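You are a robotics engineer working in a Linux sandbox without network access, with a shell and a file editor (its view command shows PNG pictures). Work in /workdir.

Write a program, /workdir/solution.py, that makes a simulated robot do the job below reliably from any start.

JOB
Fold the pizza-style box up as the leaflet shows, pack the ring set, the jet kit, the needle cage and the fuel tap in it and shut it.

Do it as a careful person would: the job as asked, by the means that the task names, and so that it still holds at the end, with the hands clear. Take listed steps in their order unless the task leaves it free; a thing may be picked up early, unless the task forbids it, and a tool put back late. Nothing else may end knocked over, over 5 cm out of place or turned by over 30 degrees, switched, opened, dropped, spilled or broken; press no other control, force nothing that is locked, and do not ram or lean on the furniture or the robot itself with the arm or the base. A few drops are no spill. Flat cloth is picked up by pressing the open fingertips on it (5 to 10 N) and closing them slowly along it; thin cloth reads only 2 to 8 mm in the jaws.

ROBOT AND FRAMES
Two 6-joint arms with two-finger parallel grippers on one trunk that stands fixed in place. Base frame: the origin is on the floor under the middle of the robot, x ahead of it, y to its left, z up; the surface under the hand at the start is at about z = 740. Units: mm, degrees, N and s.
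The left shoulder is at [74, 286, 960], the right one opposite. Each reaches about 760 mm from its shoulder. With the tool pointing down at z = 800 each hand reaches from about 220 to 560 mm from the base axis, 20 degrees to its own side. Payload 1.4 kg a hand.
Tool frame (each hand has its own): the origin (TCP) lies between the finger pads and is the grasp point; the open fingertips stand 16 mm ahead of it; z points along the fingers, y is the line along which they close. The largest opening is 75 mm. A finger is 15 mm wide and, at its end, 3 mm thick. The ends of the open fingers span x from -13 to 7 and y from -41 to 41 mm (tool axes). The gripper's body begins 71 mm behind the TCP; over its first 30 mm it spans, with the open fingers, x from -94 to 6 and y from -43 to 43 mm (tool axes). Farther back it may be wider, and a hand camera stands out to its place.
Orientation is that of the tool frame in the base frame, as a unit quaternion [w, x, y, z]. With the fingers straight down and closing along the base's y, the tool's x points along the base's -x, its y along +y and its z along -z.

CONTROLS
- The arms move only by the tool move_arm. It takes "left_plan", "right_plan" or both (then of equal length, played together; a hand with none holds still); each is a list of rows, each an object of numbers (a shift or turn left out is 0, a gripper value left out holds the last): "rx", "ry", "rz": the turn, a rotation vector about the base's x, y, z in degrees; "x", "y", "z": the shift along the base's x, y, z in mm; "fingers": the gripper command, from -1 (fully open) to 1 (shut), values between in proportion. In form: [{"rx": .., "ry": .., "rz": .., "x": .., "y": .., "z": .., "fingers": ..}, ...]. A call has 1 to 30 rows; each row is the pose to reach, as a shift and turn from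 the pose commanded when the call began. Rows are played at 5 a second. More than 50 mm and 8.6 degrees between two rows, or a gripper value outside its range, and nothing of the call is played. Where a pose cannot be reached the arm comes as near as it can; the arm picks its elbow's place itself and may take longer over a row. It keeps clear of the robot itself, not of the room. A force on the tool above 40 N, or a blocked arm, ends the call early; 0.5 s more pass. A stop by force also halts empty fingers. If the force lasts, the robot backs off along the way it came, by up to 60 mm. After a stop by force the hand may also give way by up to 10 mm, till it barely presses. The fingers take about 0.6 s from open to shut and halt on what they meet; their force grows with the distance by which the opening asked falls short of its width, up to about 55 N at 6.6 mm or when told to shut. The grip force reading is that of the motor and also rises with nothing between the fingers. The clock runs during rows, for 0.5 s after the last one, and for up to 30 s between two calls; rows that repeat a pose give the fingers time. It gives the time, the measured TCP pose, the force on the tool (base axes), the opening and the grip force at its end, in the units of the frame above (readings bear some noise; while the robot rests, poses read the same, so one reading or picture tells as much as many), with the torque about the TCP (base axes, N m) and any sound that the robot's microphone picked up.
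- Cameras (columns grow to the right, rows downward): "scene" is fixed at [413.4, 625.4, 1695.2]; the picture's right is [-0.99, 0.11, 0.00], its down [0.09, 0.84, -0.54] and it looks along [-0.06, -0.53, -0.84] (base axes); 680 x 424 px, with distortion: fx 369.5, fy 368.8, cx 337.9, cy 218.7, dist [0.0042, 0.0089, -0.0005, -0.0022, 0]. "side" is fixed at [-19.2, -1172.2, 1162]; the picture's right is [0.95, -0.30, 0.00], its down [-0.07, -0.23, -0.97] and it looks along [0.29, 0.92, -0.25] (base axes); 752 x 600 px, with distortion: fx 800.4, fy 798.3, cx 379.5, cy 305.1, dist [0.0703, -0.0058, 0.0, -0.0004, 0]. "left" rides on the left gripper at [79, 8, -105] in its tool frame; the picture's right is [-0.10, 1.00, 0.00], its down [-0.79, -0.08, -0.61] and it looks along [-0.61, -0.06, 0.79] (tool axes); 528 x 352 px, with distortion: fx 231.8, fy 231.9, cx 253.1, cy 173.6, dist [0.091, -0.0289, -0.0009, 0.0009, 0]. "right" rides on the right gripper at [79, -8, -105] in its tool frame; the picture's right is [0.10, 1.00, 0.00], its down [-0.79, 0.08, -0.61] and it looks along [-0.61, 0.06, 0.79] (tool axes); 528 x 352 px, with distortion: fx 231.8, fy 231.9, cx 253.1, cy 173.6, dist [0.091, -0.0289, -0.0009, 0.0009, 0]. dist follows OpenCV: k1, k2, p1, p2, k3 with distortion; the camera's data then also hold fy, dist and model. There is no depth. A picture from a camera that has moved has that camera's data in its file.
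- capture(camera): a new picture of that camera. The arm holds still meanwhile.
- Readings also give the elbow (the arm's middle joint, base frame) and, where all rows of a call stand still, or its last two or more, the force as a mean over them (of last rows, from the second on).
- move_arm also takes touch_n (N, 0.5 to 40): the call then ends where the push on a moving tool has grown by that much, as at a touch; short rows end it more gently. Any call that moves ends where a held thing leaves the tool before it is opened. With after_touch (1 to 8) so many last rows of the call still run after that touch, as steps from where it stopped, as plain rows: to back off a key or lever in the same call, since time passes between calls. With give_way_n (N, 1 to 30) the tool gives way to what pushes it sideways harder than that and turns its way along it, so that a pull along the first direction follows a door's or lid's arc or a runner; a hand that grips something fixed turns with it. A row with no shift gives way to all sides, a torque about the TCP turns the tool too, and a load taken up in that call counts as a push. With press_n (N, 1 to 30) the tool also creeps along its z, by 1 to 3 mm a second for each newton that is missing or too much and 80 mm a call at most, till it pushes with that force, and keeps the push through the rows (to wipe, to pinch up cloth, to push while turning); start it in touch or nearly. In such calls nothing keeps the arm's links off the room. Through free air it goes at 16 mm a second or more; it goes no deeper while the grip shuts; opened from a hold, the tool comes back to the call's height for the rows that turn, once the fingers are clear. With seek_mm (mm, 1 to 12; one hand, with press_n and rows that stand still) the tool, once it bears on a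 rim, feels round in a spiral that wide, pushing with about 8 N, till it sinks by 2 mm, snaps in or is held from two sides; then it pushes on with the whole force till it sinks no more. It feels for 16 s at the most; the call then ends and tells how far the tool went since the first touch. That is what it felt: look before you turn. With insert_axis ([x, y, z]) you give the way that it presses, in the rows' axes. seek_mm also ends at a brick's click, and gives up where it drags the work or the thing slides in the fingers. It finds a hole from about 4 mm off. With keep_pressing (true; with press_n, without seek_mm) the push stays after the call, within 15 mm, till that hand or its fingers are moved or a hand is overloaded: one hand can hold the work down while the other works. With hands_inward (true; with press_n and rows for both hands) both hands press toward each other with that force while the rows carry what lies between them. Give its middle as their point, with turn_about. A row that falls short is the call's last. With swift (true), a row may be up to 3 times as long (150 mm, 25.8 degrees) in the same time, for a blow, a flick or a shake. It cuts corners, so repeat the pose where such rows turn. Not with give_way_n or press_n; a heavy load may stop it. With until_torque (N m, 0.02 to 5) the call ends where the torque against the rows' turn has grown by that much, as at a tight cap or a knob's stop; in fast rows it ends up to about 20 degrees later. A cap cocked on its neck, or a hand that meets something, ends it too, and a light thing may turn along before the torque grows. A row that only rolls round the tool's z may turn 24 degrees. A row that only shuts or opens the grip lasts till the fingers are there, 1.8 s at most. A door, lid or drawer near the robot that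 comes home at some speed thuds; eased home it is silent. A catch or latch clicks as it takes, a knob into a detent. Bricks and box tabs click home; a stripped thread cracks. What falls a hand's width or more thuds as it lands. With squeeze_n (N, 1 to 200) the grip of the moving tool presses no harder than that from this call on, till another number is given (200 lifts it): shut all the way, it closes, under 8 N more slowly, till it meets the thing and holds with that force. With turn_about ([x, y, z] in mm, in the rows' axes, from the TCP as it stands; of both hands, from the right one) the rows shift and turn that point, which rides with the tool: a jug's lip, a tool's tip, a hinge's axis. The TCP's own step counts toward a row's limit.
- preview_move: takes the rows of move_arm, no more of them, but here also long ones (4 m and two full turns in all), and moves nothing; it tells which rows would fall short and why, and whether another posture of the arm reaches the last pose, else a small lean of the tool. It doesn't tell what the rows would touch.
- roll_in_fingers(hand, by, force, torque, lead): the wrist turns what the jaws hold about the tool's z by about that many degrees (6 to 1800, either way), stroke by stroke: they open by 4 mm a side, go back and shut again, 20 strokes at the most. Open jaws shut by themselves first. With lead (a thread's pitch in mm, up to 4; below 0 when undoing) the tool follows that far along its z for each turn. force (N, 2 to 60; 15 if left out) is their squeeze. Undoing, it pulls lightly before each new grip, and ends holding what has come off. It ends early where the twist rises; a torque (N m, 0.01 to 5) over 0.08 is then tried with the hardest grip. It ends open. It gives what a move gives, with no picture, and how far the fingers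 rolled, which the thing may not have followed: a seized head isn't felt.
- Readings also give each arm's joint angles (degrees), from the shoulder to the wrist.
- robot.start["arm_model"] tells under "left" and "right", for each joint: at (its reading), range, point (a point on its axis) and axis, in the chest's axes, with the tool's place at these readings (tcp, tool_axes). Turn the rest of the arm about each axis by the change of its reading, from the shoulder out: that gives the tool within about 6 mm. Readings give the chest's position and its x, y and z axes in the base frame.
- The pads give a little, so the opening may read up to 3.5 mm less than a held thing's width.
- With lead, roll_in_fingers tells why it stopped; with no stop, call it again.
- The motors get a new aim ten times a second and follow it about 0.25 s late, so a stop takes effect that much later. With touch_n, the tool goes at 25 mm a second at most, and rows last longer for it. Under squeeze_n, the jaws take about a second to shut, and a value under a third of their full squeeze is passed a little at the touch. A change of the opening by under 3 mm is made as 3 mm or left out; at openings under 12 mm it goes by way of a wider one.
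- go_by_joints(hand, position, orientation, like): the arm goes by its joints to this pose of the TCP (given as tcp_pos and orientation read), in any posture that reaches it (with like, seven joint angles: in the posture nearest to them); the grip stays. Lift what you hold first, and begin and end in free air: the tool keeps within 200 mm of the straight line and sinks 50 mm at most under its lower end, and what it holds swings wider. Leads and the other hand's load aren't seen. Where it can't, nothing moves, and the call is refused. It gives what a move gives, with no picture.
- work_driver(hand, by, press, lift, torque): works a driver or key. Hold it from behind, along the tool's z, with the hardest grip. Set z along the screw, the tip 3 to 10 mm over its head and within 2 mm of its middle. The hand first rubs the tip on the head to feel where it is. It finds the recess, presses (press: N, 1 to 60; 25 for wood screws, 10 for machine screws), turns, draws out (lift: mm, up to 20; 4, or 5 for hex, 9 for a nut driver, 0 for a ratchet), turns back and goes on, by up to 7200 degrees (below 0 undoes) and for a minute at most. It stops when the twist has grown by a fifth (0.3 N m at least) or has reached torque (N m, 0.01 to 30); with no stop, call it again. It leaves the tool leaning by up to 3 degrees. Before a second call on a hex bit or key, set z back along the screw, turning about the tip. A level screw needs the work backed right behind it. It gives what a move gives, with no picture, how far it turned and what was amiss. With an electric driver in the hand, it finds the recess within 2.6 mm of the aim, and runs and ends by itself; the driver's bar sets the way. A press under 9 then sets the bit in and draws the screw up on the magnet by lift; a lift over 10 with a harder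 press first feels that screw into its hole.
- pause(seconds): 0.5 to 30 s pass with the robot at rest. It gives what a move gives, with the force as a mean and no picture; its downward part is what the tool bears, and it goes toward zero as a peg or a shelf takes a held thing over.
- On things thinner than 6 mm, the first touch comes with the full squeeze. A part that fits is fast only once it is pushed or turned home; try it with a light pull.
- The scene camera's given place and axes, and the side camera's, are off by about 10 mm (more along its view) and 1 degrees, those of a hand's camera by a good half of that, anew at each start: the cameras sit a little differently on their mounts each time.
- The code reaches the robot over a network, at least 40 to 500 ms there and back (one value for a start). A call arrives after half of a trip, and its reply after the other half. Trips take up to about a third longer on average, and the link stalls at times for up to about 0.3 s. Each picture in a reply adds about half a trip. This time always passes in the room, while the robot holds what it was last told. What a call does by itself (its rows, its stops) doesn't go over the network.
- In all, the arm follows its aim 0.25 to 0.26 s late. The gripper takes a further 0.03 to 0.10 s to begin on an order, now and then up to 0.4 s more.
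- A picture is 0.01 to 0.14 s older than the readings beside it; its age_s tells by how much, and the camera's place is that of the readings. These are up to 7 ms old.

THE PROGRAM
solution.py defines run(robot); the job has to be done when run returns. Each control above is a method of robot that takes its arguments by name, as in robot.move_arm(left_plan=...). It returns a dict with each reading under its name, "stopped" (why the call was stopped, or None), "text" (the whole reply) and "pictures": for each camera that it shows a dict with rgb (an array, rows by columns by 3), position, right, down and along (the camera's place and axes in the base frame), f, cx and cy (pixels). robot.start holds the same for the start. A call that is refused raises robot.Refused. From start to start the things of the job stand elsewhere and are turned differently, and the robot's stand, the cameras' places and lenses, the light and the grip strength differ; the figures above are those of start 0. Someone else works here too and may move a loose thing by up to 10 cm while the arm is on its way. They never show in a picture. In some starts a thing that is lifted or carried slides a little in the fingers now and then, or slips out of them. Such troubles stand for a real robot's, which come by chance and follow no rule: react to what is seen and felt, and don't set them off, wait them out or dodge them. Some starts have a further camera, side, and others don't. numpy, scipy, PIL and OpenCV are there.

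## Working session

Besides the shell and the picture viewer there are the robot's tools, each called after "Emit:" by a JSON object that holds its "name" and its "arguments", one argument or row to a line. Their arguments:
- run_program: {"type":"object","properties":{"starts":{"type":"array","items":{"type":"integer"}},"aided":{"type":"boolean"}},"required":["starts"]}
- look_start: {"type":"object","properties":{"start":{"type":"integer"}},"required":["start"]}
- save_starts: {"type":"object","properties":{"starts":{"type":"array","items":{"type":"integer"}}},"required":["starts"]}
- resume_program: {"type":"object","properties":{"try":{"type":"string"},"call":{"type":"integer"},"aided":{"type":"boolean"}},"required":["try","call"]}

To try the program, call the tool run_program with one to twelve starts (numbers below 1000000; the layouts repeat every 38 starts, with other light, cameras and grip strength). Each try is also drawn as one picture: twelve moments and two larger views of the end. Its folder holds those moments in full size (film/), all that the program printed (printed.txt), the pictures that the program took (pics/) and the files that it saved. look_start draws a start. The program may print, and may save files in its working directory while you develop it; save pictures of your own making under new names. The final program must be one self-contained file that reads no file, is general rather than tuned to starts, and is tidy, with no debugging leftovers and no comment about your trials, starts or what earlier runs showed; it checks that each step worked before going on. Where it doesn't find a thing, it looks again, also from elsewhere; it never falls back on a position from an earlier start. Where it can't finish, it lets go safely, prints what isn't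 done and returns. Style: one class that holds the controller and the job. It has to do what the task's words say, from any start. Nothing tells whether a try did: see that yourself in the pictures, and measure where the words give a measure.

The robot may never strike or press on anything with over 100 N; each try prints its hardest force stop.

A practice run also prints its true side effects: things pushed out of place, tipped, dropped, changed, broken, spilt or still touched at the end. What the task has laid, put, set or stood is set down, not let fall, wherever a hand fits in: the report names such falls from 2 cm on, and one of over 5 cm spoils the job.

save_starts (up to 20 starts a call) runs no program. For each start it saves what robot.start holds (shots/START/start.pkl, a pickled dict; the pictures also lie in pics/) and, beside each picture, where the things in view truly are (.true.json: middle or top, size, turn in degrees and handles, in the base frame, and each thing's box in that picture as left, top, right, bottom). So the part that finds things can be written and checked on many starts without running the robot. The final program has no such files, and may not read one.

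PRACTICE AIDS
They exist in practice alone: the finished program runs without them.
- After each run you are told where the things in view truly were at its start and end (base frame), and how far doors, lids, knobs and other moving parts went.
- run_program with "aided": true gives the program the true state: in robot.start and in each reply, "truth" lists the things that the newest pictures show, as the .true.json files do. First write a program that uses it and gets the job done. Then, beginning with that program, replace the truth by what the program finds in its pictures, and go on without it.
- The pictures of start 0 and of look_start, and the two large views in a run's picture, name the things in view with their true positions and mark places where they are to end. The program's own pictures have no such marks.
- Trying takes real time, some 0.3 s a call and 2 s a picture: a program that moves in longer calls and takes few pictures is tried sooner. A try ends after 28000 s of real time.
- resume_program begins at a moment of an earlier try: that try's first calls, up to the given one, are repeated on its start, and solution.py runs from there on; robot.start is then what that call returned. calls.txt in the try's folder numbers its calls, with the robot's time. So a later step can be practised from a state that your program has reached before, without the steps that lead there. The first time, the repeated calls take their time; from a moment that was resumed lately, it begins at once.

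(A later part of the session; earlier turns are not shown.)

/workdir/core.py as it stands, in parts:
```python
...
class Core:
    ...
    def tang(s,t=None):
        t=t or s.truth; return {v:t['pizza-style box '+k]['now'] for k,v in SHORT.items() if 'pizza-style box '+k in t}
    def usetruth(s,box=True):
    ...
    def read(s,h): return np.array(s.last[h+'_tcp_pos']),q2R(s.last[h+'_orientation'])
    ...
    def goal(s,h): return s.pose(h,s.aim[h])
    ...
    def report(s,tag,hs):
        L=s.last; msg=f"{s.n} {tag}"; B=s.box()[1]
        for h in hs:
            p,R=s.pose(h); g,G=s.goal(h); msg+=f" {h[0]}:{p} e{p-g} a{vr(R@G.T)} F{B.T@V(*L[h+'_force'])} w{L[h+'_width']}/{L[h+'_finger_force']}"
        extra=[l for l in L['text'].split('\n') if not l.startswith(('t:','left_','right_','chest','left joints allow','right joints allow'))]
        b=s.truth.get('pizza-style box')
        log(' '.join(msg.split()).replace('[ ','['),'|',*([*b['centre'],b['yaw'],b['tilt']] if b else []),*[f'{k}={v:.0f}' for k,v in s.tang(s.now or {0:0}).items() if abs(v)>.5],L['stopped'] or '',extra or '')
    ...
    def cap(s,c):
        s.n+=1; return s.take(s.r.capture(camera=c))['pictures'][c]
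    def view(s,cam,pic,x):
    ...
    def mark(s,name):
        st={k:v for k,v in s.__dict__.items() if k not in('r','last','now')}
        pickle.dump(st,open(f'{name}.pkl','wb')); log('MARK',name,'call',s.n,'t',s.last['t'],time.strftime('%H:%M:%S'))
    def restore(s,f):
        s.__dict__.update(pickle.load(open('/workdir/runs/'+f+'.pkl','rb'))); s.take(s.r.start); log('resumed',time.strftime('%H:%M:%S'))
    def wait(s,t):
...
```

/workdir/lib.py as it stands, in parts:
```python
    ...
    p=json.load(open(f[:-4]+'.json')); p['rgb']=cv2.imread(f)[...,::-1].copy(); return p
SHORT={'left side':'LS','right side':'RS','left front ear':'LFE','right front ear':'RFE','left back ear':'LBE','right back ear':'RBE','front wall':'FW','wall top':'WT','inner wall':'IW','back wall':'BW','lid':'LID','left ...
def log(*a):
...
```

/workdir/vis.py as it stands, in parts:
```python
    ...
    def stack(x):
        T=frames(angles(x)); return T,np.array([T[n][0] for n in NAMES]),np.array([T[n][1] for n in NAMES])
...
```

```bash
mkdir -p /workdir/src; cd /workdir; cat > src/a_model.py <<'E'
"""Folds a pizza-style box from its flat blank, packs four small parts in it and shuts it.

Lengths are in mm, angles in degrees, forces in N. The box frame has its origin on the table under
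the middle of the box's floor, X to the box's right, Y toward its lid and Z up.
"""
from itertools import product

import cv2
import numpy as np
from scipy.spatial.transform import Rotation


def vec(*values):
    return np.array(values, float)


def unit(v):
    return v / np.linalg.norm(v, axis=-1, keepdims=True)


def sin(a):
    return np.sin(np.radians(a))


def cos(a):
    return np.cos(np.radians(a))


def atan(y, x):
    return np.degrees(np.arctan2(y, x))


def rx(a):
    return np.array([[1, 0, 0], [0, cos(a), -sin(a)], [0, sin(a), cos(a)]])


def ry(a):
    return np.array([[cos(a), 0, sin(a)], [0, 1, 0], [-sin(a), 0, cos(a)]])


def rz(a):
    return np.array([[cos(a), -sin(a), 0], [sin(a), cos(a), 0], [0, 0, 1]])


def turn(v):
    """The matrix of a rotation vector."""
    return Rotation.from_rotvec(v, degrees=True).as_matrix()


def turn_of(R):
    return Rotation.from_matrix(R).as_rotvec(degrees=True)


# ---------------------------------------------------------------- the robot

TABLE = 740.0
UP = vec(0, 0, 1)
DOWN = np.diag([-1.0, 1.0, -1.0])
HANDS = ("left", "right")
SIDE = {"left": 1, "right": -1}
OTHER = {"left": "right", "right": "left"}
UPPER_ARM, FOREARM, FOREARM_BEND, WRIST, TOOL = 264.0, 252.3, 13.77, 73.7, vec(44.4, 0, 166.6)
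LIMITS = np.array([[-148, 173], [-88, 118], [2, 175], [-88, 88], [2, 178], [-118, 118]], float)
FRICTION = vec(0.25, 1.29, 0.75, 0.7, 0.53, 0.55)   # how far each joint trails its command
SAG = vec(0, -0.26, 0, -0.1, 0, 0)
STIFFNESS = vec(62, 62, 62, 10, 10, 6)              # N m / rad
CROSSBAR = vec(-75, -420, 770), vec(170, 420, 835)
OPEN, TIP = 75.0, 16.3

# A finger in slices: tool z, least tool x, thickness. Its face at tool x = 6 is flat.
FINGER = np.array([(16.3, -4.6, 3), (10, -11, 4), (-4, -22, 6), (-20, -34, 11.5), (-40, -58, 20), (-62, -94, 24)])
HOUSING = np.array([*product((-94, -44, 6), (-45, 0, 45), (-71, -101)),
                    *product((62, 102), (-30, 30), (-95, -135)), *product((-76, -12), (-32, 32), (-135, -175))], float)
BALLS = np.array([(0, 0, 0, 12), (-15, 30, -45, 30), (-15, -30, -45, 30), (-62, 0, -80, 48), (-20, 0, -85, 45),
                  (85, 0, -112, 30), (35, 0, -125, 20), (-44, 0, -130, 38), (-44, 0, -167, 42)], float)


def forward(hand, q):
    """The tool's place and axes, and each joint's place and axis."""
    s = SIDE[hand]
    foot, R = vec(60, 300 * s, 960), rz(-s * q[0])
    shoulder, level = foot + 20 * R[:, 0], R[:, 1]
    elbow = shoulder + UPPER_ARM * (R @ ry(q[1]))[:, 2]
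    wrist = elbow + FOREARM * (R @ ry(q[1] + q[2] - FOREARM_BEND))[:, 2]
    R = R @ ry(q[1] + q[2] + q[3])
    knuckle, across = wrist + WRIST * R[:, 2], -s * R[:, 0]
    R = R @ rx(s * (90 - q[4])) @ rz(-s * q[5])
    return (knuckle + R @ TOOL, R, np.array([foot, shoulder, elbow, wrist, knuckle, knuckle]),
            np.array([-s * UP, level, level, level, across, -s * R[:, 2]]))


def inverse(hand, p, R):
    """The joint angles for a tool pose, and the room that they leave to the joints' ends."""
    s = SIDE[hand]
    d = p - R @ TOOL - vec(60, 300 * s, 960)
    yaw = atan(d[1], d[0])
    M = rz(-yaw) @ R
    swing, pitch = -atan(M[1, 2], np.hypot(M[0, 2], M[2, 2])), atan(M[0, 2], M[2, 2]) % 360
    M = (ry(pitch) @ rx(swing)).T @ M
    a, b = np.hypot(d[0], d[1]) - 20 - WRIST * sin(pitch), d[2] - WRIST * cos(pitch)
    bend = np.degrees(np.arccos(np.clip((a * a + b * b - UPPER_ARM ** 2 - FOREARM ** 2) / (2 * UPPER_ARM * FOREARM), -1, 1)))
    q2, q3 = atan(a, b) - atan(FOREARM * sin(bend), UPPER_ARM + FOREARM * cos(bend)), bend + FOREARM_BEND
    q = vec(-s * yaw, q2, q3, pitch - q2 - q3, 90 - s * swing, -s * atan(M[1, 0], M[0, 0]))
    stretch = (bend - 20) / 2 - max(0, np.hypot(a, b) - UPPER_ARM - FOREARM)
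    return q, min((q - LIMITS[:, 0]).min(), (LIMITS[:, 1] - q).min(), stretch)


def hand_points(width):
    """Points on the hand's surface in the tool frame; the first eight are the fingertips' corners."""
    pts = [(x, s * (width / 2 + t), z) for z, least, thick in FINGER for s in (-1, 1)
           for x, t in ((6, 0), (6, thick), (least, 0), (least, min(thick, 8)))]
    return np.vstack([pts, HOUSING])


def fingertip(R, way, width=0.0, finger=0):
    """The fingertip's corner that lies farthest along a way, in the tool frame; finger -1 or 1 names one."""
    corners = hand_points(width)[{-1: slice(0, 4), 0: slice(0, 8), 1: slice(4, 8)}[finger]]
    weight = np.exp(corners @ R.T @ way * 2 - (corners @ R.T @ way).max() * 2)
    return weight @ corners / weight.sum()


def balls(hand, q):
    """Centres and radii of balls that cover the hand and the forearm."""
    p, R, joints, _ = forward(hand, q)
    return np.vstack([BALLS[:, :3] @ R.T + p, np.linspace(joints[3], joints[2], 6)]), np.r_[BALLS[:, 3], [40] * 6]


def gap_between(a, b):
    return (np.linalg.norm(a[0][:, None] - b[0], axis=2) - a[1][:, None] - b[1]).min()


def box_distance(points, low, high):
    """Signed distance of points from an upright block."""
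    d = np.maximum(low - points, points - high)
    return np.linalg.norm(np.maximum(d, 0), axis=-1) + np.minimum(d.max(-1), 0)


# ---------------------------------------------------------------- the blank

def mirrored(outline):
    return [(-x, y) for x, y in outline[::-1]]


def symmetric(half):
    return half + mirrored(half)


CARD = 3.0
WALL = [(86.5, -88.3), (136, -88.3), (136, 88.3), (86.5, 88.3)]
FRONT_EAR = [(89.3, -88.3), (89.3, -146.7), (123, -146.7), (133.5, -128), (133.5, -88.3)]
BACK_EAR = [(89.3, 88.3), (133.5, 88.3), (133.5, 124), (123, 143), (89.3, 143)]
WING = [(82, 144), (91, 146.7), (100, 153), (110, 166), (122.5, 188), (122.5, 288.5), (82, 305)]
SLOT = [(29, -86.8), (66, -86.8), (66, -82.6), (29, -82.6)]
SLOTS = SLOT, mirrored(SLOT)
# name: the panel that it hangs on, the middle and the axis of its crease, its outline when flat
PANELS = {
    "floor": (None, (0, 0), (1, 0), symmetric([(86.5, -91.6), (86.5, 91.6)])),
    "left side": ("floor", (-86.5, 0), (0, 1), mirrored(WALL)),
    "right side": ("floor", (86.5, 0), (0, -1), WALL),
    "left front ear": ("left side", (-111.4, -88.3), (-1, 0), mirrored(FRONT_EAR)),
    "right front ear": ("right side", (111.4, -88.3), (-1, 0), FRONT_EAR),
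    "left back ear": ("left side", (-111.4, 88.3), (1, 0), mirrored(BACK_EAR)),
    "right back ear": ("right side", (111.4, 88.3), (1, 0), BACK_EAR),
    "front wall": ("floor", (0, -91.6), (-1, 0), symmetric([(88, -140.6), (88, -91.6)])),
    "wall top": ("front wall", (0, -140.6), (-1, 0), symmetric([(84, -147.4), (84, -140.6)])),
    "inner wall": ("wall top", (0, -147.4), (-1, 0),
                   symmetric([(30.5, -193), (32, -195.8), (63, -195.8), (64.5, -193), (81, -193), (84, -147.4)])),
    "back wall": ("floor", (0, 91.6), (1, 0), symmetric([(88, 91.6), (88, 140.5)])),
    "lid": ("back wall", (0, 140.5), (1, 0), symmetric([(82, 140.5), (82, 313)])),
    "left lid wing": ("lid", (-82, 238), (0, 1), mirrored(WING)),
    "right lid wing": ("lid", (82, 238), (0, -1), WING),
    "lid flap": ("lid", (0, 313), (1, 0), symmetric([(78, 313), (66, 352.5)])),
}
NAMES = list(PANELS)
CREASES = NAMES[1:]
OUTLINES = [np.array(panel[3], float) for panel in PANELS.values()]
LOW = np.array([(*outline.min(0), 0) for outline in OUTLINES])
HIGH = np.array([(*outline.max(0), CARD) for outline in OUTLINES])


def frames(angles):
    """Each panel's axes and shift in the box frame, for these angles of the creases."""
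    axes, shifts = [np.eye(3)], [np.zeros(3)]
    for name in CREASES:
        parent, middle, axis, _ = PANELS[name]
        R, c, i = turn(vec(*axis, 0) * angles.get(name, 0)), vec(*middle, CARD / 2), NAMES.index(parent)
        axes.append(axes[i] @ R)
        shifts.append(shifts[i] + axes[i] @ (c - R @ c))
    return np.array(axes), np.array(shifts)


def crease(name, angles):
    """A crease's middle, its axis, the way that its panel lies when flat and the way that it rises."""
    parent, middle, axis, _ = PANELS[name]
    R, shift = (part[NAMES.index(parent)] for part in frames(angles))
    along, up = R @ vec(*axis, 0), R[:, 2]
    return R @ vec(*middle, CARD / 2) + shift, along, np.cross(up, along), up


def lineage(name):
    return [name] + lineage(PANELS[name][0]) if name in CREASES else []


CARRIED_BY = np.array([[c in lineage(name) for c in CREASES] for name in NAMES])

E
cat > src/b_vision.py <<'E'

# ---------------------------------------------------------------- pictures

CAMERA_AXES = {h: turn(turn_of(np.array([[-0.098 * s, 0.995, 0], [-0.786, -0.077 * s, -0.613], [-0.61, -0.06 * s, 0.79]]).T))
               for h, s in SIDE.items()}
FINGER_OUTLINE = np.array([(6, 23, -48.5), (6, 20, -40), (6, 15.8, -30.4), (6, 10.7, -18.3), (6, 7.8, -11), (6, 6.1, -3.2),
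                           (6, 3, 15.5), (6, 0, 16.3), (-4.6, 0, 16.3), (-11, 0, 10.2), (-22, 0, -3.8), (-33, 0, -22)])


def project(pic, points, R, c):
    """Pixels of points for a camera with the axes R at c."""
    local = (points - c) @ R
    x, y = (local[..., i] / np.maximum(local[..., 2], 1e-3) for i in (0, 1))
    k1, k2, p1, p2, _ = pic["dist"]
    r2 = np.minimum(x * x + y * y, 2.6)
    g = 1 + k1 * r2 + k2 * r2 * r2
    return np.stack([(x * g + 2 * p1 * x * y + p2 * (r2 + 2 * x * x)) * pic["f"] + pic["cx"],
                     (y * g + p1 * (r2 + 2 * y * y) + 2 * p2 * x * y) * pic["fy"] + pic["cy"]], -1)


def sample(image, pixels):
    flat = pixels.reshape(len(pixels), -1, 2).astype(np.float32)
    values = cv2.remap(image, flat[..., 0], flat[..., 1], cv2.INTER_LINEAR, borderMode=cv2.BORDER_REPLICATE)
    return values.reshape(*pixels.shape[:-1], *image.shape[2:])


def peaks(values, at, span):
    """Place and height of each row's best peak, with a liking for the middle."""
    rows, best = np.arange(len(values)), np.argmax(values * np.exp(-0.5 * (at / span) ** 2), 1)
    j = np.clip(best, 1, len(at) - 2)
    a, b, c = values[rows, j - 1], values[rows, j], values[rows, j + 1]
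    shift = np.clip(0.5 * (a - c) / np.minimum(a - 2 * b + c, -1e-6), -1, 1)
    return at[j] + (at[1] - at[0]) * shift, np.where((j == best) & (b >= a) & (b >= c), b, 0)


def inside(outline, points):
    a, b = np.asarray(outline, float), np.roll(outline, -1, 0)
    x, y = points[:, :1], points[:, 1:2]
    with np.errstate(all="ignore"):
        crossed = x < a[:, 0] + (y - a[:, 1]) * (b[:, 0] - a[:, 0]) / (b[:, 1] - a[:, 1])
    return (((a[:, 1] > y) != (b[:, 1] > y)) & crossed).sum(1) % 2 == 1


def cast(axes, shifts, c, points):
    """The first panel (or -1) on each ray from c, and its distance as a share of the point's."""
    share, hit = np.full(len(points), np.inf), np.full(len(points), -1)
    for i, (R, shift) in enumerate(zip(axes, shifts)):
        eye, ray = (c - shift) @ R, (points - c) @ R
        with np.errstate(all="ignore"):
            s = (CARD * (eye[2] > CARD / 2) - eye[2]) / ray[:, 2]
            at = eye[:2] + ray[:, :2] * s[:, None]
            near = np.flatnonzero((s > 0) & (s < share) & (at > LOW[i, :2]).all(1) & (at < HIGH[i, :2]).all(1))
        near = near[inside(OUTLINES[i], at[near])]
        for slot in SLOTS if i == 0 else ():
            near = near[~inside(slot, at[near])]
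        share[near], hit[near] = s[near], i
    return hit, share


def edge_samples():
    """Points along the blank's cut edges and creases: panel, place, direction, whether on a crease."""
    rows = []
    for i, outline in [*enumerate(OUTLINES), *((0, np.array(slot[::-1], float)) for slot in SLOTS)]:
        for a, b in zip(outline, np.roll(outline, -1, 0)):
            length = np.linalg.norm(b - a)
            n = int((length - 2) / 5)
            rows += [(i, *(a + unit(b - a) * (1.5 + (k + 0.5) / n * (length - 3))), *unit(b - a), 0) for k in range(n)]
    for name in CREASES:
        _, middle, axis, outline = PANELS[name]
        ends = [(vec(*p) - middle) @ axis for p in outline if abs((vec(*p) - middle) @ (-axis[1], axis[0])) < 0.1]
        if name not in ("wall top", "inner wall"):
            rows += [(NAMES.index(name), *(middle + vec(*axis) * s), *axis, 1) for s in np.arange(min(ends) + 7, max(ends) - 6, 9)]
    rows = np.array(rows)
    return rows[:, 0].astype(int), rows[:, 1:3], rows[:, 3:5], rows[:, 5] > 0


EDGE_PANEL, EDGE_AT, EDGE_WAY, EDGE_IS_CREASE = edge_samples()


def camera_mount(pic, hand, width):
    """A hand camera's axes and place in the tool frame, from the fingers' outline, and the share that fits."""
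    light = cv2.GaussianBlur(np.log(pic["rgb"].astype(np.float32).max(2) + 20), (0, 0), 0.7)
    rows = []
    for s in (-1, 1):
        outline = FINGER_OUTLINE[2:-1] * (1, s, 1) + (0, s * width / 2, 0)
        for a, b in zip(outline, outline[1:]):
            n = max(3, int(np.linalg.norm(b - a) / 2))
            rows += [(*(a + (b - a) * (k + 0.5) / n), *unit(b - a), s) for k in range(n)]
    points, ways, signs = np.split(np.array(rows), [3, 6], 1)

    def pose(x):
        return turn(x[3:]) @ CAMERA_AXES[hand], vec(79, 8 * SIDE[hand], -105) + x[:3]

    def seen(x):
        u = project(pic, points, *pose(x))
        return u, unit(project(pic, points + ways, *pose(x)) - u)[:, ::-1] * (-1, 1) * signs

    grid = [np.r_[CAMERA_AXES[hand] @ d, 0, 0, 0] for d in product(*[np.arange(-12, 13, step) for step in (1.5, 1.5, 4)])]
    u, normal = np.array([project(pic, points, *pose(x)) for x in grid]), seen(np.zeros(6))[1]
    x = grid[np.argmax(np.minimum(sample(light, u + 2 * normal) - sample(light, u - 2 * normal), 0.4).sum(1))]
    prior = np.diag(vec(6, 6, 6, 0.3, 0.3, 0.3) ** -2)
    for span in (4, 3, 2):
        (u, normal), at = seen(x), np.arange(-span - 1, span + 1.1, 0.5)
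        profile = np.exp(sample(light, u[:, None] + normal[:, None] * at[:, None]))
        offset, height = peaks(profile[:, 4:] - profile[:, :-4], at[2:-2], span)
        found = u + normal * offset[:, None]
        for _ in range(3):
            miss, *nudged = (((project(pic, points, *pose(x + e)) - found) * normal).sum(1)[height > 6]
                             for e in np.vstack([np.zeros(6), np.eye(6) * 0.05]))
            J, weight = (np.array(nudged) - miss).T / 0.05, 2 / (1 + (miss / 0.7) ** 2)
            x = x - np.linalg.solve(J.T @ (J * weight[:, None]) + prior, J.T @ (weight * miss) + prior @ x)
    return pose(x), (abs(miss) < 0.8).sum() / len(points)


def own_hand_mask(pic, mount, width):
    """Where a hand camera sees its own fingers and gripper."""
    mask = np.zeros(pic["rgb"].shape[:2], np.uint8)
    shapes = [np.vstack([(6, 24, -70), FINGER_OUTLINE, (-58, 0, -40), (6, 0, -70)]) * (1, s, 1) + (0, s * width / 2, 0) for s in (-1, 1)]
    shapes.append(np.array([(6, s * y, z) for s in (-1, 1) for y, z in ((66, -66), (66, -85), (60, -100))[::s]]))
    for shape in shapes:
        cv2.fillPoly(mask, [project(pic, shape, *mount).astype(np.int32)], 1)
    mask[315:, 60:470] = 1
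    return cv2.dilate(mask, np.ones((7, 7), np.uint8))

E
cat > src/c_control.py <<'E'

# ---------------------------------------------------------------- the controller and the job

# What is estimated: the box's pose, each arm's joint and place errors, the fixed cameras' errors, the creases' angles.
BOX, PLACE = np.arange(6), np.array([0, 1, 5])
ERRORS = {"left": np.arange(6, 15), "right": np.arange(15, 24), "scene": np.arange(24, 30), "side": np.arange(30, 36)}
ANGLE = {name: 36 + i for i, name in enumerate(CREASES)}
DOUBT = np.r_[30, 30, 0.3, 0.05, 0.05, 8, np.tile([1.2, 1.5, 1.5, 2.5, 2.5, 2.5, 2, 2, 2], 2),
              np.tile([10, 10, 10, 1, 1, 1], 2), np.full(len(CREASES), 0.2)]


class Unfinished(Exception):
    """A step of the job could not be done."""


class BoxPacker:
    def __init__(self, robot):
        self.robot, self.reply = robot, robot.start
        self.state, self.cov = np.zeros(len(DOUBT)), np.diag(DOUBT ** 2)
        self.state[2] = TABLE
        self.mount = {h: (CAMERA_AXES[h], vec(79, 8 * SIDE[h], -105)) for h in HANDS}
        self.sent = {h: self.reading(h) for h in HANDS}     # the pose last commanded
        self.aim = {h: self.joints(h) for h in HANDS}       # the joint readings last aimed at
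        self.way = {h: np.zeros(6) for h in HANDS}          # the way each joint last went
        self.load = {h: np.zeros(6) for h in HANDS}         # the push last asked for, and its place in the tool frame
        self.adrift = dict.fromkeys(HANDS, False)           # whether a stop has left the commanded pose unsure
        self.holder = None
        self.leaflet = None
        self.parts = []

    # ------------------------------------------------------------ where things are

    def reading(self, hand):
        w, x, y, z = self.reply[hand + "_orientation"]
        return vec(*self.reply[hand + "_tcp_pos"]), Rotation.from_quat([x, y, z, w]).as_matrix()

    def joints(self, hand):
        return inverse(hand, *self.reading(hand))[0]

    def width(self, hand):
        return self.reply[hand + "_width"]

    def box(self):
        return self.state[:3].copy(), rz(self.state[5]) @ ry(self.state[4]) @ rx(self.state[3])

    def angles(self):
        return {name: self.state[i] for name, i in ANGLE.items()}

    def arm(self, hand, q=None):
        """Like forward, but where the arm truly is when its joints read q."""
        error = self.state[ERRORS[hand]]
        p, R, places, axes = forward(hand, (self.joints(hand) if q is None else q) + error[:6])
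        return p + error[6:], R, places + error[6:], axes

    def pose(self, hand, q=None):
        """The tool's true pose in the box frame."""
        (origin, axes), (p, R) = self.box(), self.arm(hand, q)[:2]
        return (p - origin) @ axes, axes.T @ R

    def solve(self, hand, p, R):
        """The joint readings for a true pose in the box frame, and their room."""
        (origin, axes), error = self.box(), self.state[ERRORS[hand]]
        q = inverse(hand, origin + axes @ p - error[6:], axes @ R)
        return q[0] - error[:6], q[1]

    def doubt(self, indices, spread):
        self.cov[indices, indices] += np.square(spread)

    def expect(self, name, angle, spread):
        """Forgets what was known about a crease's angle."""
        i = ANGLE[name]
        self.state[i], self.cov[i], self.cov[:, i] = angle, 0, 0
        self.cov[i, i] = spread ** 2

    # ------------------------------------------------------------ moving

    def commands(self, hand, path, loads, rows):
        """The poses to command so that the soft joints, with their friction and the load, follow a path."""
        poses, last, axes = [], self.joints(hand), self.box()[1]
        for i in range(rows):
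            q, load = path[min(i, len(path) - 1)], loads[min(i, len(loads) - 1)]
            if i < len(path):
                self.way[hand] = np.where(abs(q - last) > 0.04, np.sign(q - last), self.way[hand] * (i > 0))
            p, R, places, joint_axes = forward(hand, q)
            torque = np.cross(joint_axes, p + R @ load[3:] - places) @ (axes @ load[:3]) / 1000
            command = q + SAG + FRICTION * self.way[hand] + np.degrees(torque / STIFFNESS)
            poses.append(forward(hand, np.clip(command, LIMITS[:, 0] + 0.5, LIMITS[:, 1] - 0.5))[:2])
            last = q
        self.aim[hand], self.load[hand] = q, load
        return poses

    def play(self, paths, widths={}, loads={}, rest=1, free=False, **options):
        """Plays paths of joint readings with their openings and loads; False if the robot cut them short."""
        rows, start = max(map(len, paths.values())) + rest, {h: self.joints(h) for h in paths}
        poses = {h: [self.sent[h]] + self.commands(h, path, np.atleast_2d(loads.get(h, self.load[h])), rows)
                 for h, path in paths.items()}
        steps = []
        for i in range(rows):
            moves = {h: (*P[i], P[i + 1][0] - P[i][0], turn_of(P[i + 1][1] @ P[i][1].T)) for h, P in poses.items()}
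            n = 1 + int(max(max(np.linalg.norm(shift) / 49, np.linalg.norm(rot) / 8.5) for _, _, shift, rot in moves.values()))
            steps += [(i, {h: (p + shift * k / n, turn(rot * k / n) @ R) for h, (p, R, shift, rot) in moves.items()})
                      for k in range(1, n + 1)]
        whole = True
        while steps and whole:
            part, steps, plans = steps[:30], steps[30:], {}
            for h in paths:
                (p0, R0), plans[h + "_plan"] = self.sent[h], []
                for i, step in part:
                    row = dict(zip(("x", "y", "z", "rx", "ry", "rz"), np.r_[step[h][0] - p0, turn_of(step[h][1] @ R0.T)].tolist()))
                    if widths.get(h) is not None:
                        row["fingers"] = float(np.clip(1 - 2 * np.take(widths[h], i, mode="clip") / OPEN, -1, 1))
                    plans[h + "_plan"].append(row)
                self.sent[h] = part[-1][1][h]
            self.reply = self.robot.move_arm(**plans, **options)
            for h in HANDS:
                if self.reply["stopped"] or any(key.startswith(h + " hand out of reach") for key in self.reply):
                    self.sent[h], self.aim[h], self.adrift[h], whole = self.reading(h), self.joints(h), True, False
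                    self.load[h] = np.zeros(6)
        for h in paths:
            moved = np.minimum(abs(self.joints(h) - start[h]), 30)
            self.doubt(ERRORS[h][:6], np.sqrt(0.004 * moved + 0.0001 * moved ** 2) + np.minimum(moved, 0.3) * vec(6, 2, 2, 3, 3, 3) / 10)
            if free and whole and rest:
                short = (self.aim[h] - self.joints(h)) * (self.way[h] != 0)
                q = inverse(h, *self.sent[h])[0] - (short if self.adrift[h] else 0.5 * np.clip(short, -1, 1))
                self.sent[h], self.adrift[h] = forward(h, q)[:2], False
        return whole

    def follow(self, hand, poses, width=None, load=None, **options):
        """Moves one hand through poses in the box frame."""
        return self.play({hand: [self.solve(hand, *pose)[0] for pose in poses]}, {hand: width},
                         {} if load is None else {hand: load}, **options)

    def line(self, start, end, step=30):
        (p0, R0), (p, R) = start, end
        rot = turn_of(R @ R0.T)
        n = 1 + int(max(np.linalg.norm(p - p0), 5 * np.linalg.norm(rot)) / step)
        return [(p0 + (p - p0) * k / n, turn(rot * k / n) @ R0) for k in range(1, n + 1)]

    def go(self, hand, p, R, width=None, load=None, step=30, **options):
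        return self.follow(hand, self.line(self.pose(hand, self.aim[hand]), (p, R), step), width, load, **options)

    def nearest(self, hand, p, R):
        """Joint readings that put the tool at p, leaning it outward from R as far as that needs."""
        q = self.solve(hand, p, R)[0]
        level = self.box()[1].T @ forward(hand, q)[3][1]
        tries = [self.solve(hand, p, turn(-level * lean) @ R) for lean in range(0, 61, 4)]
        return next((q for q, room in tries if room > 2), max(tries, key=lambda t: t[1])[0])

    # ------------------------------------------------------------ keeping clear

    def clearance(self, hand, q, width, angles=None, skip=()):
        """The room round a hand, but for its fingers' ends, to the table, the box and what stands near."""
        (origin, axes), (p, R) = self.box(), self.arm(hand, q)[:2]
        points = hand_points(width)[8:] @ R.T + p
        local, (Rs, shifts) = (points - origin) @ axes, frames(angles or self.angles())
        panels = box_distance(np.einsum("pni,pij->pnj", local - shifts[:, None], Rs), LOW[:, None], HIGH[:, None])
        panels[[NAMES.index(name) for name in skip]] = np.inf
        room = np.minimum(panels.min(0), local[:, 2]) + np.r_[[12] * 8, [6] * 8, np.zeros(len(points) - 16)]
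        centres, radii = balls(hand, q)
        room = min(room.min(), (box_distance(centres, *CROSSBAR) - radii).min() - 10)
        if self.leaflet is not None:
            foot, leaning, size = self.leaflet
            room = min(room, (box_distance((centres - foot) @ leaning, *size) - radii).min() - 5)
        return room

    def rate(self, hand, poses, widths, angles=None, skip=(), beside=None):
        """How well a hand can take these poses: the least of its margins, each counted up to what is ample."""
        solved = [self.solve(hand, *pose) for pose in poses]
        worst = min(15, min(room for _, room in solved) * 1.5 - 3)
        for i, (q, _) in enumerate(solved if worst > 0 else ()):
            worst = min(worst, self.clearance(hand, q, np.take(widths, i, mode="clip"), angles and angles[i], skip))
            for other in beside or ():
                worst = min(worst, (gap_between(balls(hand, q), other) - 25) / 2)
        return worst

    def route(self, hand, goal, height):
        """Joint path up to a height, across and down to the goal."""
        ends = []
        for q in (self.aim[hand], goal):
            p, R = self.pose(hand, q)
            n = int(np.ceil(max(0, height - p[2]) / 35))
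            ends.append([q] + [self.nearest(hand, p + UP * (height - p[2]) * k / n, R) for k in range(1, n + 1)])
        a, b = ends[0][-1], ends[1][-1]
        (p0, R0), (p1, R1) = forward(hand, a)[:2], forward(hand, b)[:2]
        n = 1 + int(max(np.linalg.norm(p1 - p0) / 42, np.linalg.norm(turn_of(R1 @ R0.T)) / 7.5, abs(b - a).max() / 8))
        across = list(np.linspace(a, b, n + 1)[1:])
        return ends[0][1:] + across + ends[1][-2::-1], across[:-1]

    def park(self, hand):
        origin, axes = self.box()
        place = vec(300, 400 * SIDE[hand], TABLE + 190)
        self.travel(hand, self.nearest(hand, (place - origin) @ axes, axes.T @ ry(-15) @ DOWN), rest=0, alone=True)

    def travel(self, hand, goal, width=None, rest=1, alone=False, later=()):
        """Brings a hand to these joint readings over everything in the way, first parking the other hand if it is near."""
        if self.holder == hand:
            self.holder = None
        other, opening = OTHER[hand], self.width(hand) if width is None else width
        near = np.linalg.norm(self.pose(hand, goal)[0] - self.pose(hand)[0]) < 80 and abs(goal - self.aim[hand]).max() < 30
        best = None
        for height in (0,) * bool(near) + (85, 120, 170, 230, 290):
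            path, across = self.route(hand, goal, height)
            room = min([25] + [self.clearance(hand, q, max(opening, self.width(hand))) for q in across])
            if best is None or room > best[0]:
                best = room, path
            if room > 14:
                break
        path = best[1]
        if not alone and self.holder is None and min(gap_between(balls(hand, q), balls(other, self.aim[other])) for q in [*path, *later]) < 45:
            self.park(other)
        widths = None if width is None else [self.width(hand)] * min(2, len(path) - 1) + [width]
        return self.play({hand: path}, {hand: widths}, {hand: np.zeros(6)}, rest=rest, free=True)

E
cat > src/d_look.py <<'E'
    # ------------------------------------------------------------ looking

    def capture(self, camera):
        return self.robot.capture(camera=camera)["pictures"][camera]

    def camera(self, name, pic):
        """A camera's true axes and place, and the axis and the pivot (none for a shift) of each of its errors."""
        if name in HANDS:
            p, R, places, axes = self.arm(name)
            return R @ self.mount[name][0], p + R @ self.mount[name][1], [*zip(axes, places), *((a, None) for a in np.eye(3))]
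        error = self.state[ERRORS[name]]
        c, R = pic["position"] + error[:3], turn(turn_of(np.array([pic["right"], pic["down"], pic["along"]]).T))
        return turn(error[3:]) @ R, c, [(a, pivot) for pivot in (None, c) for a in np.eye(3)]

    def panels(self):
        """The panels' axes and shifts in the base frame."""
        (origin, axes), (Rs, shifts) = self.box(), frames(self.angles())
        return axes @ Rs, origin + shifts @ axes.T

    def hidden(self, name, pic):
        """Where the hands and the arms stand in a picture."""
        R, c, _ = self.camera(name, pic)
        mask = own_hand_mask(pic, self.mount[name], self.width(name)) if name in HANDS else np.zeros(pic["rgb"].shape[:2], np.uint8)
        for hand in (h for h in HANDS if h != name):
            p, tool, places, _ = self.arm(hand)
            points = hand_points(self.width(hand)) @ tool.T + p
            cube = np.array(list(product((-45, 45), repeat=3)))
            for lump in (points[:48], points[48:], *(np.vstack([a + cube, b + cube]) for a, b in zip(places[1:4], places[2:5]))):
                lump = lump[((lump - c) @ R)[:, 2] > 15]
                if len(lump) > 2:
                    cv2.fillConvexPoly(mask, cv2.convexHull(project(pic, lump, R, c).clip(-3000, 3000).astype(np.int32)), 1)
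        return cv2.dilate(mask, np.ones((3, 3), np.uint8)).astype(np.float32)

    def match_edges(self, name, pic, layers, span):
        """Seeks each edge that should show within span pixels of its place."""
        (R, c, _), (axes, shifts), (warmth, light, mask) = self.camera(name, pic), self.panels(), layers
        Rs, ts, on_crease = axes[EDGE_PANEL], shifts[EDGE_PANEL], EDGE_IS_CREASE
        from_above = ((c - ts) * Rs[:, :, 2]).sum(1) > CARD / 2
        way = np.einsum("nij,nj->ni", Rs[:, :, :2], EDGE_WAY)
        outward = np.cross(way, Rs[:, :, 2])
        local = np.c_[EDGE_AT, CARD * from_above]
        points = np.einsum("nij,nj->ni", Rs, local) + ts
        u, depth = project(pic, points, R, c), (points - c) @ R
        along = unit(project(pic, points + way, R, c) - u + 1e-9)
        normal = along[:, ::-1] * (-1, 1)
        scale = ((project(pic, points + outward, R, c) - u) * normal).sum(1)
        normal, scale = normal * np.sign(scale)[:, None], abs(scale)
        due = (depth[:, 2] > 20) & (np.hypot(depth[:, 0], depth[:, 1]) < 1.5 * depth[:, 2]) & (scale > 0.12)
        due &= (u > 3).all(1) & (u < vec(*mask.shape[::-1]) - 4).all(1) & (sample(mask, u[:, None])[:, 0] < 0.5)
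        due &= cast(axes, shifts, c, points - outward * 0.5)[1] > 0.985
        behind = cast(axes, shifts, c, points + outward * np.maximum(2.5, 2 / np.maximum(scale, 0.1))[:, None])[0]
        flat = np.r_[True, abs(self.state[36:]) < 12][EDGE_PANEL]
        due &= np.where(on_crease, flat & from_above & (span <= 8), behind < 0)
        at = np.arange(-span - 1, span + 1.1, 0.5)
        pixels = u[:, None] + normal[:, None] * at[:, None]
        profile, covered = sample(warmth, pixels), sample(mask, pixels) > 0.5
        offset, height = peaks((profile[:, :-4] - profile[:, 4:]) * ~covered[:, 2:-2], at[2:-2], span)
        found = height > 12
        aside, groove = (normal * 3 * scale[:, None])[on_crease, None], 0
        for s in np.linspace(-4, 4, 5):
            line = pixels[on_crease, 2:-2] + (along * s * pic["f"] / depth[:, 2:])[on_crease, None]
            middle = (2 * sample(light, line) + sample(light, line + aside / 3) + sample(light, line - aside / 3)) / 4
            groove = groove + ((sample(light, line + aside) + sample(light, line - aside)) / 2 / (middle + 1) - 1) / 5
        offset[on_crease], height = peaks(groove, at[2:-2], span)
        found[on_crease] = (height > 0.02) & (height < 0.25) & ~covered[on_crease].any(1)
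        keep = due & found
        return (EDGE_PANEL[keep], local[keep], (u + normal * offset[:, None])[keep], normal[keep],
                np.where(on_crease, 0.3, 1)[keep], np.bincount(EDGE_PANEL[due], minlength=len(NAMES)))

    def look(self, name, pic=None, spans=(20, 12, 7, 4, 3)):
        """Fits the box's model to a picture, which corrects the box's pose, its angles and the camera's errors."""
        pic = pic or self.capture(name)
        rgb = cv2.GaussianBlur(pic["rgb"].astype(np.float32), (0, 0), 0.7)
        layers = 1.3 * rgb[..., 0] - rgb[..., 2], rgb[..., 0] + rgb[..., 1], self.hidden(name, pic)
        before, prior = self.state.copy(), np.linalg.inv(self.cov)
        for span in spans:
            panel, local, found, normal, trust, due = self.match_edges(name, pic, layers, span)
            for _ in range(3):
                (R, c, errors), (axes, shifts), (origin, box) = self.camera(name, pic), self.panels(), self.box()
                points = np.einsum("nij,nj->ni", axes[panel], local) + shifts[panel]
                u = project(pic, points, R, c)
                miss = ((u - found) * normal).sum(1)
                slope = np.stack([((project(pic, points + e / 10, R, c) - u) * normal).sum(1) * 10 for e in np.eye(3)], 1)

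                def effect(axis, pivot):
                    return slope @ axis if pivot is None else np.radians((np.cross(axis, points - pivot) * slope).sum(1))

                J = np.zeros((len(miss), len(before)))
                J[:, ERRORS[name]] = -np.array([effect(*error) for error in errors]).T
                J[:, BOX] = np.c_[slope, np.array([effect(axis, origin) for axis in (box[:, 0], box[:, 1], UP)]).T]
                for i, (_, middle, axis, _) in enumerate(list(PANELS.values())[1:]):
                    J[:, 36 + i] = CARRIED_BY[panel, i] * effect(axes[i + 1] @ (*axis, 0), axes[i + 1] @ (*middle, CARD / 2) + shifts[i + 1])
                weight = trust / (1 + (miss * 5 / span) ** 2) / max(1.2, span / 3) ** 2
                information = J.T @ (J * weight[:, None]) + prior
                self.state = self.state - np.linalg.solve(information, J.T @ (weight * miss) + prior @ (self.state - before))
        self.cov = np.linalg.inv((information + information.T) / 2)
        return np.bincount(panel[abs(miss) < 1.2], minlength=len(NAMES)), due

    def calibrate(self, hand):
        pic = self.capture(hand)
        mount, share = camera_mount(pic, hand, self.width(hand))
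        if share > 0.6:
            self.mount[hand] = mount
        self.look(hand, pic)
        return share > 0.6

E
cat > src/e_fold.py <<'E'
    # ------------------------------------------------------------ folding

    def choose(self, options, what):
        """The best of (score, option) pairs."""
        score, option = max(options, key=lambda pair: pair[0], default=(-1, None))
        if score <= 0:
            raise Unfinished(what)
        return option

    def leanings(self, hand, p, leans=(0, 15, 30), rolls=range(-105, 106, 30), swings=(0,)):
        """Tool axes for a hand at p: leaning out along the arm, swung across it and rolled, each with a small cost."""
        origin, axes = self.box()
        arm = origin + axes @ p - vec(60, 300 * SIDE[hand], 0)
        for lean, swing, roll in product(leans, swings, rolls):
            yield (axes.T @ rz(atan(arm[1], arm[0])) @ ry(-lean) @ rx(swing) @ rz(roll) @ DOWN,
                   (abs(lean) + abs(swing)) / 30 + abs(roll) / 100)

    def straddle_poses(self, name, flip, lean, along, angle, tilt):
        """One fingertip stays on the card inside a crease; the other takes the panel's edge up as the hand tilts."""
        middle, axis, out, up = crease(name, self.angles())
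        length = STRADDLE[name][0]
        inner, poses, widths, overlap = min(32, OPEN - 4.5 - length * cos(angle)), [], [], None
        for a in np.arange(angle, 130, 6):
            edge = vec(inner + length * cos(a) + 1.5 * sin(a), length * sin(a) - 1.5 * cos(a) - 1.5)
            overlap = length * sin(a) if overlap is None else overlap
            phi = atan(edge[1], edge[0]) - np.degrees(np.arcsin(min(1, overlap / np.linalg.norm(edge))))
            if phi > tilt:
                break
            closing, pointing = -flip * (out * cos(phi) + up * sin(phi)), out * sin(phi) - up * cos(phi)
            R = np.c_[np.cross(closing, pointing), closing, pointing] @ ry(lean)
            spot = middle + axis * along - out * inner + up * CARD / 2
            for width in ([] if poses else [OPEN]) + [edge @ (cos(phi), sin(phi))]:
                tip = fingertip(R, -up, width, flip) * (1, 0, 1) + (0, flip * width / 2, 0)
                poses.append((spot - R @ tip, R))
                widths.append(width)
            inner -= 0.55
        return poses, widths

    def lift_edge(self, name, goal=44):
        """Raises a flat panel by its edge, in as many goes as it takes till it stays at the goal angle."""
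        group = [name] + ["inner wall"] * (name == "wall top")
        for _ in range(6):
            angle = sum(self.angles()[n] for n in group)
            if angle > goal:
                return
            options = []
            for hand, flip, lean, along in product(HANDS, (-1, 1), (-20, 0, 12, 25, 38), STRADDLE[name][1]):
                for tilt in (36, 28, 20):
                    poses, widths = self.straddle_poses(name, flip, lean, along, angle, tilt)
                    score = self.rate(hand, [poses[0], poses[-1]], [OPEN, widths[-1]], skip=[*group, PANELS[name][0]])
                    if score > 0:
                        away = abs(self.solve(hand, *poses[0])[0] - self.aim[hand]).max()
                        options.append((min(score, 8) + tilt / 2 - abs(lean) / 15 - min(away, 40) / 10, (hand, flip, lean, along, tilt)))
                        break
            hand, flip, lean, along, tilt = self.choose(options, f"reach the {name}'s edge")
            self.let_go()
            poses, _ = self.straddle_poses(name, flip, lean, along, angle, tilt)
            p, R = poses[0]
            self.travel(hand, self.nearest(hand, p + UP * 14, R), OPEN, later=[self.solve(hand, *poses[-1])[0]])
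            self.look(hand)
            angle = sum(self.angles()[n] for n in group)
            poses, widths = self.straddle_poses(name, flip, lean, along, angle, tilt)
            p, R = poses[0]
            self.go(hand, p + UP * 5, R, free=True)
            press = [(0, 0, -f, 0, flip * y, TIP) for f, y in [(3, 0), (10, 0), (17, 10), (17, 15), (17, 15)] + [(17, w / 2) for w in widths[2:]]]
            self.follow(hand, [poses[0]] * 3 + [poses[1]] * 2 + poses[2:], [OPEN] * 3 + [widths[1] - 6] * 2 + [w - 7 for w in widths[2:]], press, rest=0)
            self.note("top")
            spot = poses[-1][0] + poses[-1][1] @ (0, flip * widths[-1] / 2, 0)
            back = [(spot - Q @ (0, flip * OPEN / 2, 0) + UP * z, Q) for Q, z in ((poses[-1][1], 0), (poses[-1][1], 0))]
            self.follow(hand, back + self.line(back[-1], (p + UP * 14, R), 40), OPEN, [np.multiply(press[-1], (1, 1, 0.4, 1, 1, 1))] * 2 + [np.zeros(6)], free=True)
            self.doubt(PLACE, (5, 5, 1.5))
            for n in group:
                self.expect(n, (angle + 18) / len(group), 12)
            self.look(hand)
        raise Unfinished(f"lift the {name}")

    def hold(self, worker, strokes, spots, force=16):
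        """Presses the blank down with the other hand, clear of the worker's strokes."""
        hand, beside = OTHER[worker], [balls(worker, q) for q in strokes]
        if self.holder == hand and min(gap_between(balls(hand, self.aim[hand]), b) for b in beside) > 45:
            return
        options = []
        for spot, cost in spots:
            for R, more in self.leanings(hand, spot):
                p = spot - R @ fingertip(R, -UP)
                score = self.rate(hand, [(p, R)], 0, skip=["floor", "front wall", "back wall", "lid"], beside=beside)
                if score > 0:
                    options.append((20 + score - cost - more, (p, R)))
        p, R = self.choose(options, "hold the blank")
        self.let_go()
        self.travel(hand, self.nearest(hand, p + UP * 15, R), 0, rest=0)
        self.follow(hand, [(p + UP * 6, R), (p, R), (p, R)], load=[(0, 0, -f, *fingertip(R, -UP)) for f in (0, force / 2, force)])
        self.holder = hand

    def let_go(self):
        if self.holder:
            hand, self.holder = self.holder, None
            p, R = self.pose(hand, self.aim[hand])
            self.play({hand: [self.aim[hand], self.nearest(hand, p + UP * 25, R)]}, loads={hand: np.zeros(6)}, rest=0)

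    def sweep_poses(self, name, R, along, start, end):
        """Shut fingers push a panel round its crease: first by its edge, then on its face."""
        middle, axis, out, up = crease(name, self.angles())
        length, depth = SWEEP[name][:2]
        poses, pushes = [], []
        upright = atan(-R[:, 2] @ up, -R[:, 2] @ out) % 360
        for a in np.linspace(start, end, 2 + int((end - start) / 9)):
            radial, push = out * cos(a) + up * sin(a), up * cos(a) - out * sin(a)
            tip = fingertip(R, push)
            if abs(axis[2]) < 0.7 and a < upright:
                spot = radial * length + R[:, 2] * depth / np.hypot(R[:, 2] @ up, R[:, 2] @ out)
                tip = fingertip(R, up * cos(upright) - out * sin(upright))
            else:
                spot = radial * (length - depth)
            poses.append((middle + axis * along + spot - push * CARD / 2 - R @ tip, R))
            pushes.append((a, push, tip))
        return poses, pushes

    def overfold(self, name, end):
        """Folds a raised panel well past its place, so that it springs back to there."""
        group = [name] + ["inner wall"] * (name == "wall top")
        start = sum(self.angles()[n] for n in group)
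        middle, axis, out, up = crease(name, self.angles())
        options = []
        for hand, along in product(HANDS, SWEEP[name][2]):
            for R, cost in self.leanings(hand, middle + axis * along, (-10, 5, 20, 35), swings=(-20, 0, 20)):
                poses, pushes = self.sweep_poses(name, R, along, start, end)
                if R[:, 0] @ pushes[len(pushes) // 3][1] < -0.1:
                    continue
                picks = [0, len(poses) // 2, -1]
                score = self.rate(hand, [poses[i] for i in picks], 0, [{**self.angles(), **dict.fromkeys(group, 0), name: pushes[i][0]} for i in picks], skip=group)
                if score > 0:
                    options.append((10 + min(score, 10) - cost + 6 * (R[:, 2] @ pushes[0][1]), (hand, R, along)))
        for _, (hand, R, along) in sorted(options, key=lambda o: -o[0])[:12]:
            poses, pushes = self.sweep_poses(name, R, along, start, end)
            line = middle + axis * along
            spots = [(s, abs((s - line) @ np.cross(UP, pushes[len(pushes) // 3][1])) / 15) for s in self.spots(name)]
            try:
                self.hold(hand, [self.solve(hand, *poses[i])[0] for i in (0, len(poses) // 2, -1)], spots)
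                break
            except Unfinished:
                continue
        else:
            raise Unfinished(f"reach the {name} with both hands")
        level = unit(pushes[0][1] * (1, 1, 0))
        self.travel(hand, self.nearest(hand, poses[0][0] - level * 12, R), 0)
        self.look(hand)
        poses, pushes = self.sweep_poses(name, R, along, start, end)
        loads = [(*push * SWEEP[name][3] * min(a - start, 0.4 * a + 9), *tip) for a, push, tip in pushes]
        for i in range(0, len(poses), 3):
            self.follow(hand, poses[i:i + 3], load=loads[i:i + 3], rest=0)
        self.note("top")
        back = len(poses) - sum(a > 0.6 * end - 20 for a, _, _ in pushes)
        self.follow(hand, poses[:back:-2] + [(poses[back][0] + UP * z, R) for z in (0, 25, 50)], load=np.zeros(6), free=True)
        self.doubt(PLACE, (3, 3, 1))
        for n in group:
            self.expect(n, (0.6 * end - 9 * len(group)) / len(group), 8)
        self.look(hand)

    def spots(self, name):
        """Where a fingertip may hold the blank while this panel is folded."""
        angles, rows = self.angles(), [-50, 0, 50]
        rows += [-118] * (angles["front wall"] < 10 and name not in ("wall top", "left front ear", "right front ear"))
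        rows += [115, 170, 230] * (angles["back wall"] < 10)
        return [vec(x, y, CARD) for x in (-40, 0, 40) for y in rows]

E
cat > src/f_consts.py <<'E'
# Per panel: its length from the crease, and the places along the crease where its edge may be taken.
STRADDLE = {"left side": (49.5, (-50, 0, 50)), "right side": (49.5, (-50, 0, 50)), "wall top": (52.4, (0,)),
            "left lid wing": (40.5, (-30, 0, 30)), "right lid wing": (40.5, (-30, 0, 30)), "lid flap": (39.5, (-35, 0, 35))}
# Per panel: its length, how far within its edge it is pushed, the places along the crease, the force per degree of spring.
SWEEP = {"left side": (49.5, 12, (-50, 0, 50), 0.1), "right side": (49.5, 12, (-50, 0, 50), 0.1), "wall top": (52.4, 12, (0,), 0.05),
         "left lid wing": (40.5, 11, (-30, 0, 30), 0.1), "right lid wing": (40.5, 11, (-30, 0, 30), 0.1), "lid flap": (39.5, 11, (-35, 0, 35), 0.1)}
E
cat > build.sh <<'E'
#!/bin/bash
cd /workdir/src; cat a_model.py f_consts.py b_vision.py c_control.py d_look.py e_fold.py $(ls g_*.py h_*.py i_*.py j_*.py 2>/dev/null) > ../sol.py
E
chmod +x build.sh; ./build.sh
cat > dev.py <<'E'
from sol import *
import sol,pickle,time,json
np.set_printoptions(precision=1,suppress=True,linewidth=200)
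SH={'left side':'LS','right side':'RS','left front ear':'LFE','right front ear':'RFE','left back ear':'LBE','right back ear':'RBE','front wall':'FW','wall top':'WT','inner wall':'IW','back wall':'BW','lid':'LID','left lid wing':'LW','right lid wing':'RW','lid flap':'FL'}
def log(*a):
    with open('log.txt','a') as f: print(' '.join(' '.join(map(str,a)).split()).replace('[ ','['),file=f)
class Spy:
    def __init__(s,r): s.r=r; s.n=0; s.start=r.start; s.Refused=r.Refused; s.truth={}; s.take(r.start)
    def take(s,rep):
        s.now={t['name']:t for t in rep.get('truth',[])}; s.truth.update(s.now); return rep
    def __getattr__(s,k):
        def f(**kw):
            s.n+=1; return s.take(getattr(s.r,k)(**kw))
        return f
def outline(s,name,pic,sc=2):
    im=cv2.resize(pic['rgb'],None,fx=sc,fy=sc,interpolation=cv2.INTER_CUBIC); R,c,_=s.camera(name,pic); A,S=s.panels()
    for P,Rp,t in zip(OUTLINES,A,S):
        Q=np.vstack([np.linspace(a,b,max(2,int(np.linalg.norm(a-b)/2))) for a,b in zip(P,np.roll(P,-1,0))])
        X=np.c_[Q,np.full(len(Q),3.*(((c-t)@Rp)[2]>1.5))]@Rp.T+t; vis=cast(A,S,c,X)[1]>.985
        for u in project(pic,X[vis&(((X-c)@R)[:,2]>20)],R,c).clip(-999,2000): cv2.circle(im,tuple(int(v) for v in ((u+.5)*sc-.5)*16),8,(255,0,0),-1,cv2.LINE_AA,4)
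    return im[...,::-1]
class Dev(BoxPacker):
    aid=True
    def __init__(s,robot):
        super().__init__(Spy(robot)); s.old={}; log('start',time.strftime('%H:%M:%S'))
    def tang(s,t=None):
        t=s.robot.truth if t is None else t; return {k:t['pizza-style box '+k]['now'] for k in SH if 'pizza-style box '+k in t}
    def tbox(s):
        b=s.robot.truth.get('pizza-style box'); return b and vec(*b['centre'][:2],b['yaw'])
    def usetruth(s):
        s.state[PLACE]=s.tbox(); s.cov[PLACE]=0; s.cov[:,PLACE]=0; s.cov[PLACE,PLACE]=.5
        for k,v in s.tang(s.robot.now).items(): s.expect(k,v,.5)
    def status(s):
        b=s.robot.truth.get('pizza-style box'); t=s.tang(); ch={k:v for k,v in t.items() if abs(v-s.old.get(k,0))>1.4}; s.old.update(ch)
        return (f"| {b['centre'][0]:.0f} {b['centre'][1]:.0f} {b['yaw']:.0f} {'t%d'%b['tilt'] if b['tilt'] else ''} " if b else '')+' '.join(f'{SH[k]}={v:.0f}' for k,v in ch.items())
    def play(s,paths,*a,**k):
        import inspect
        tag=next((f.function for f in inspect.stack(0)[1:] if f.function not in('follow','go','play')),'')
        ok=super().play(paths,*a,**k); L=s.reply; msg=f"{s.robot.n} {L['t']:.0f}s {tag}"; B=s.box()[1]
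        for h in paths:
            p,R=s.pose(h); g,G=s.pose(h,s.aim[h]); msg+=f" {h[0]}:{p.round()} e{p-g} a{turn_of(R@G.T).round()} F{(vec(*L[h+'_force'])@B).round()} w{L[h+'_width']:.0f}".replace('. ',' ').replace('.]',']').replace('-0 ','0 ').replace('-0]','0]')
        extra=[l[:170] for l in L['text'].split('\n') if not l.startswith(('t:','left_','right_','chest','left joints allow','right joints allow','stops so far'))]
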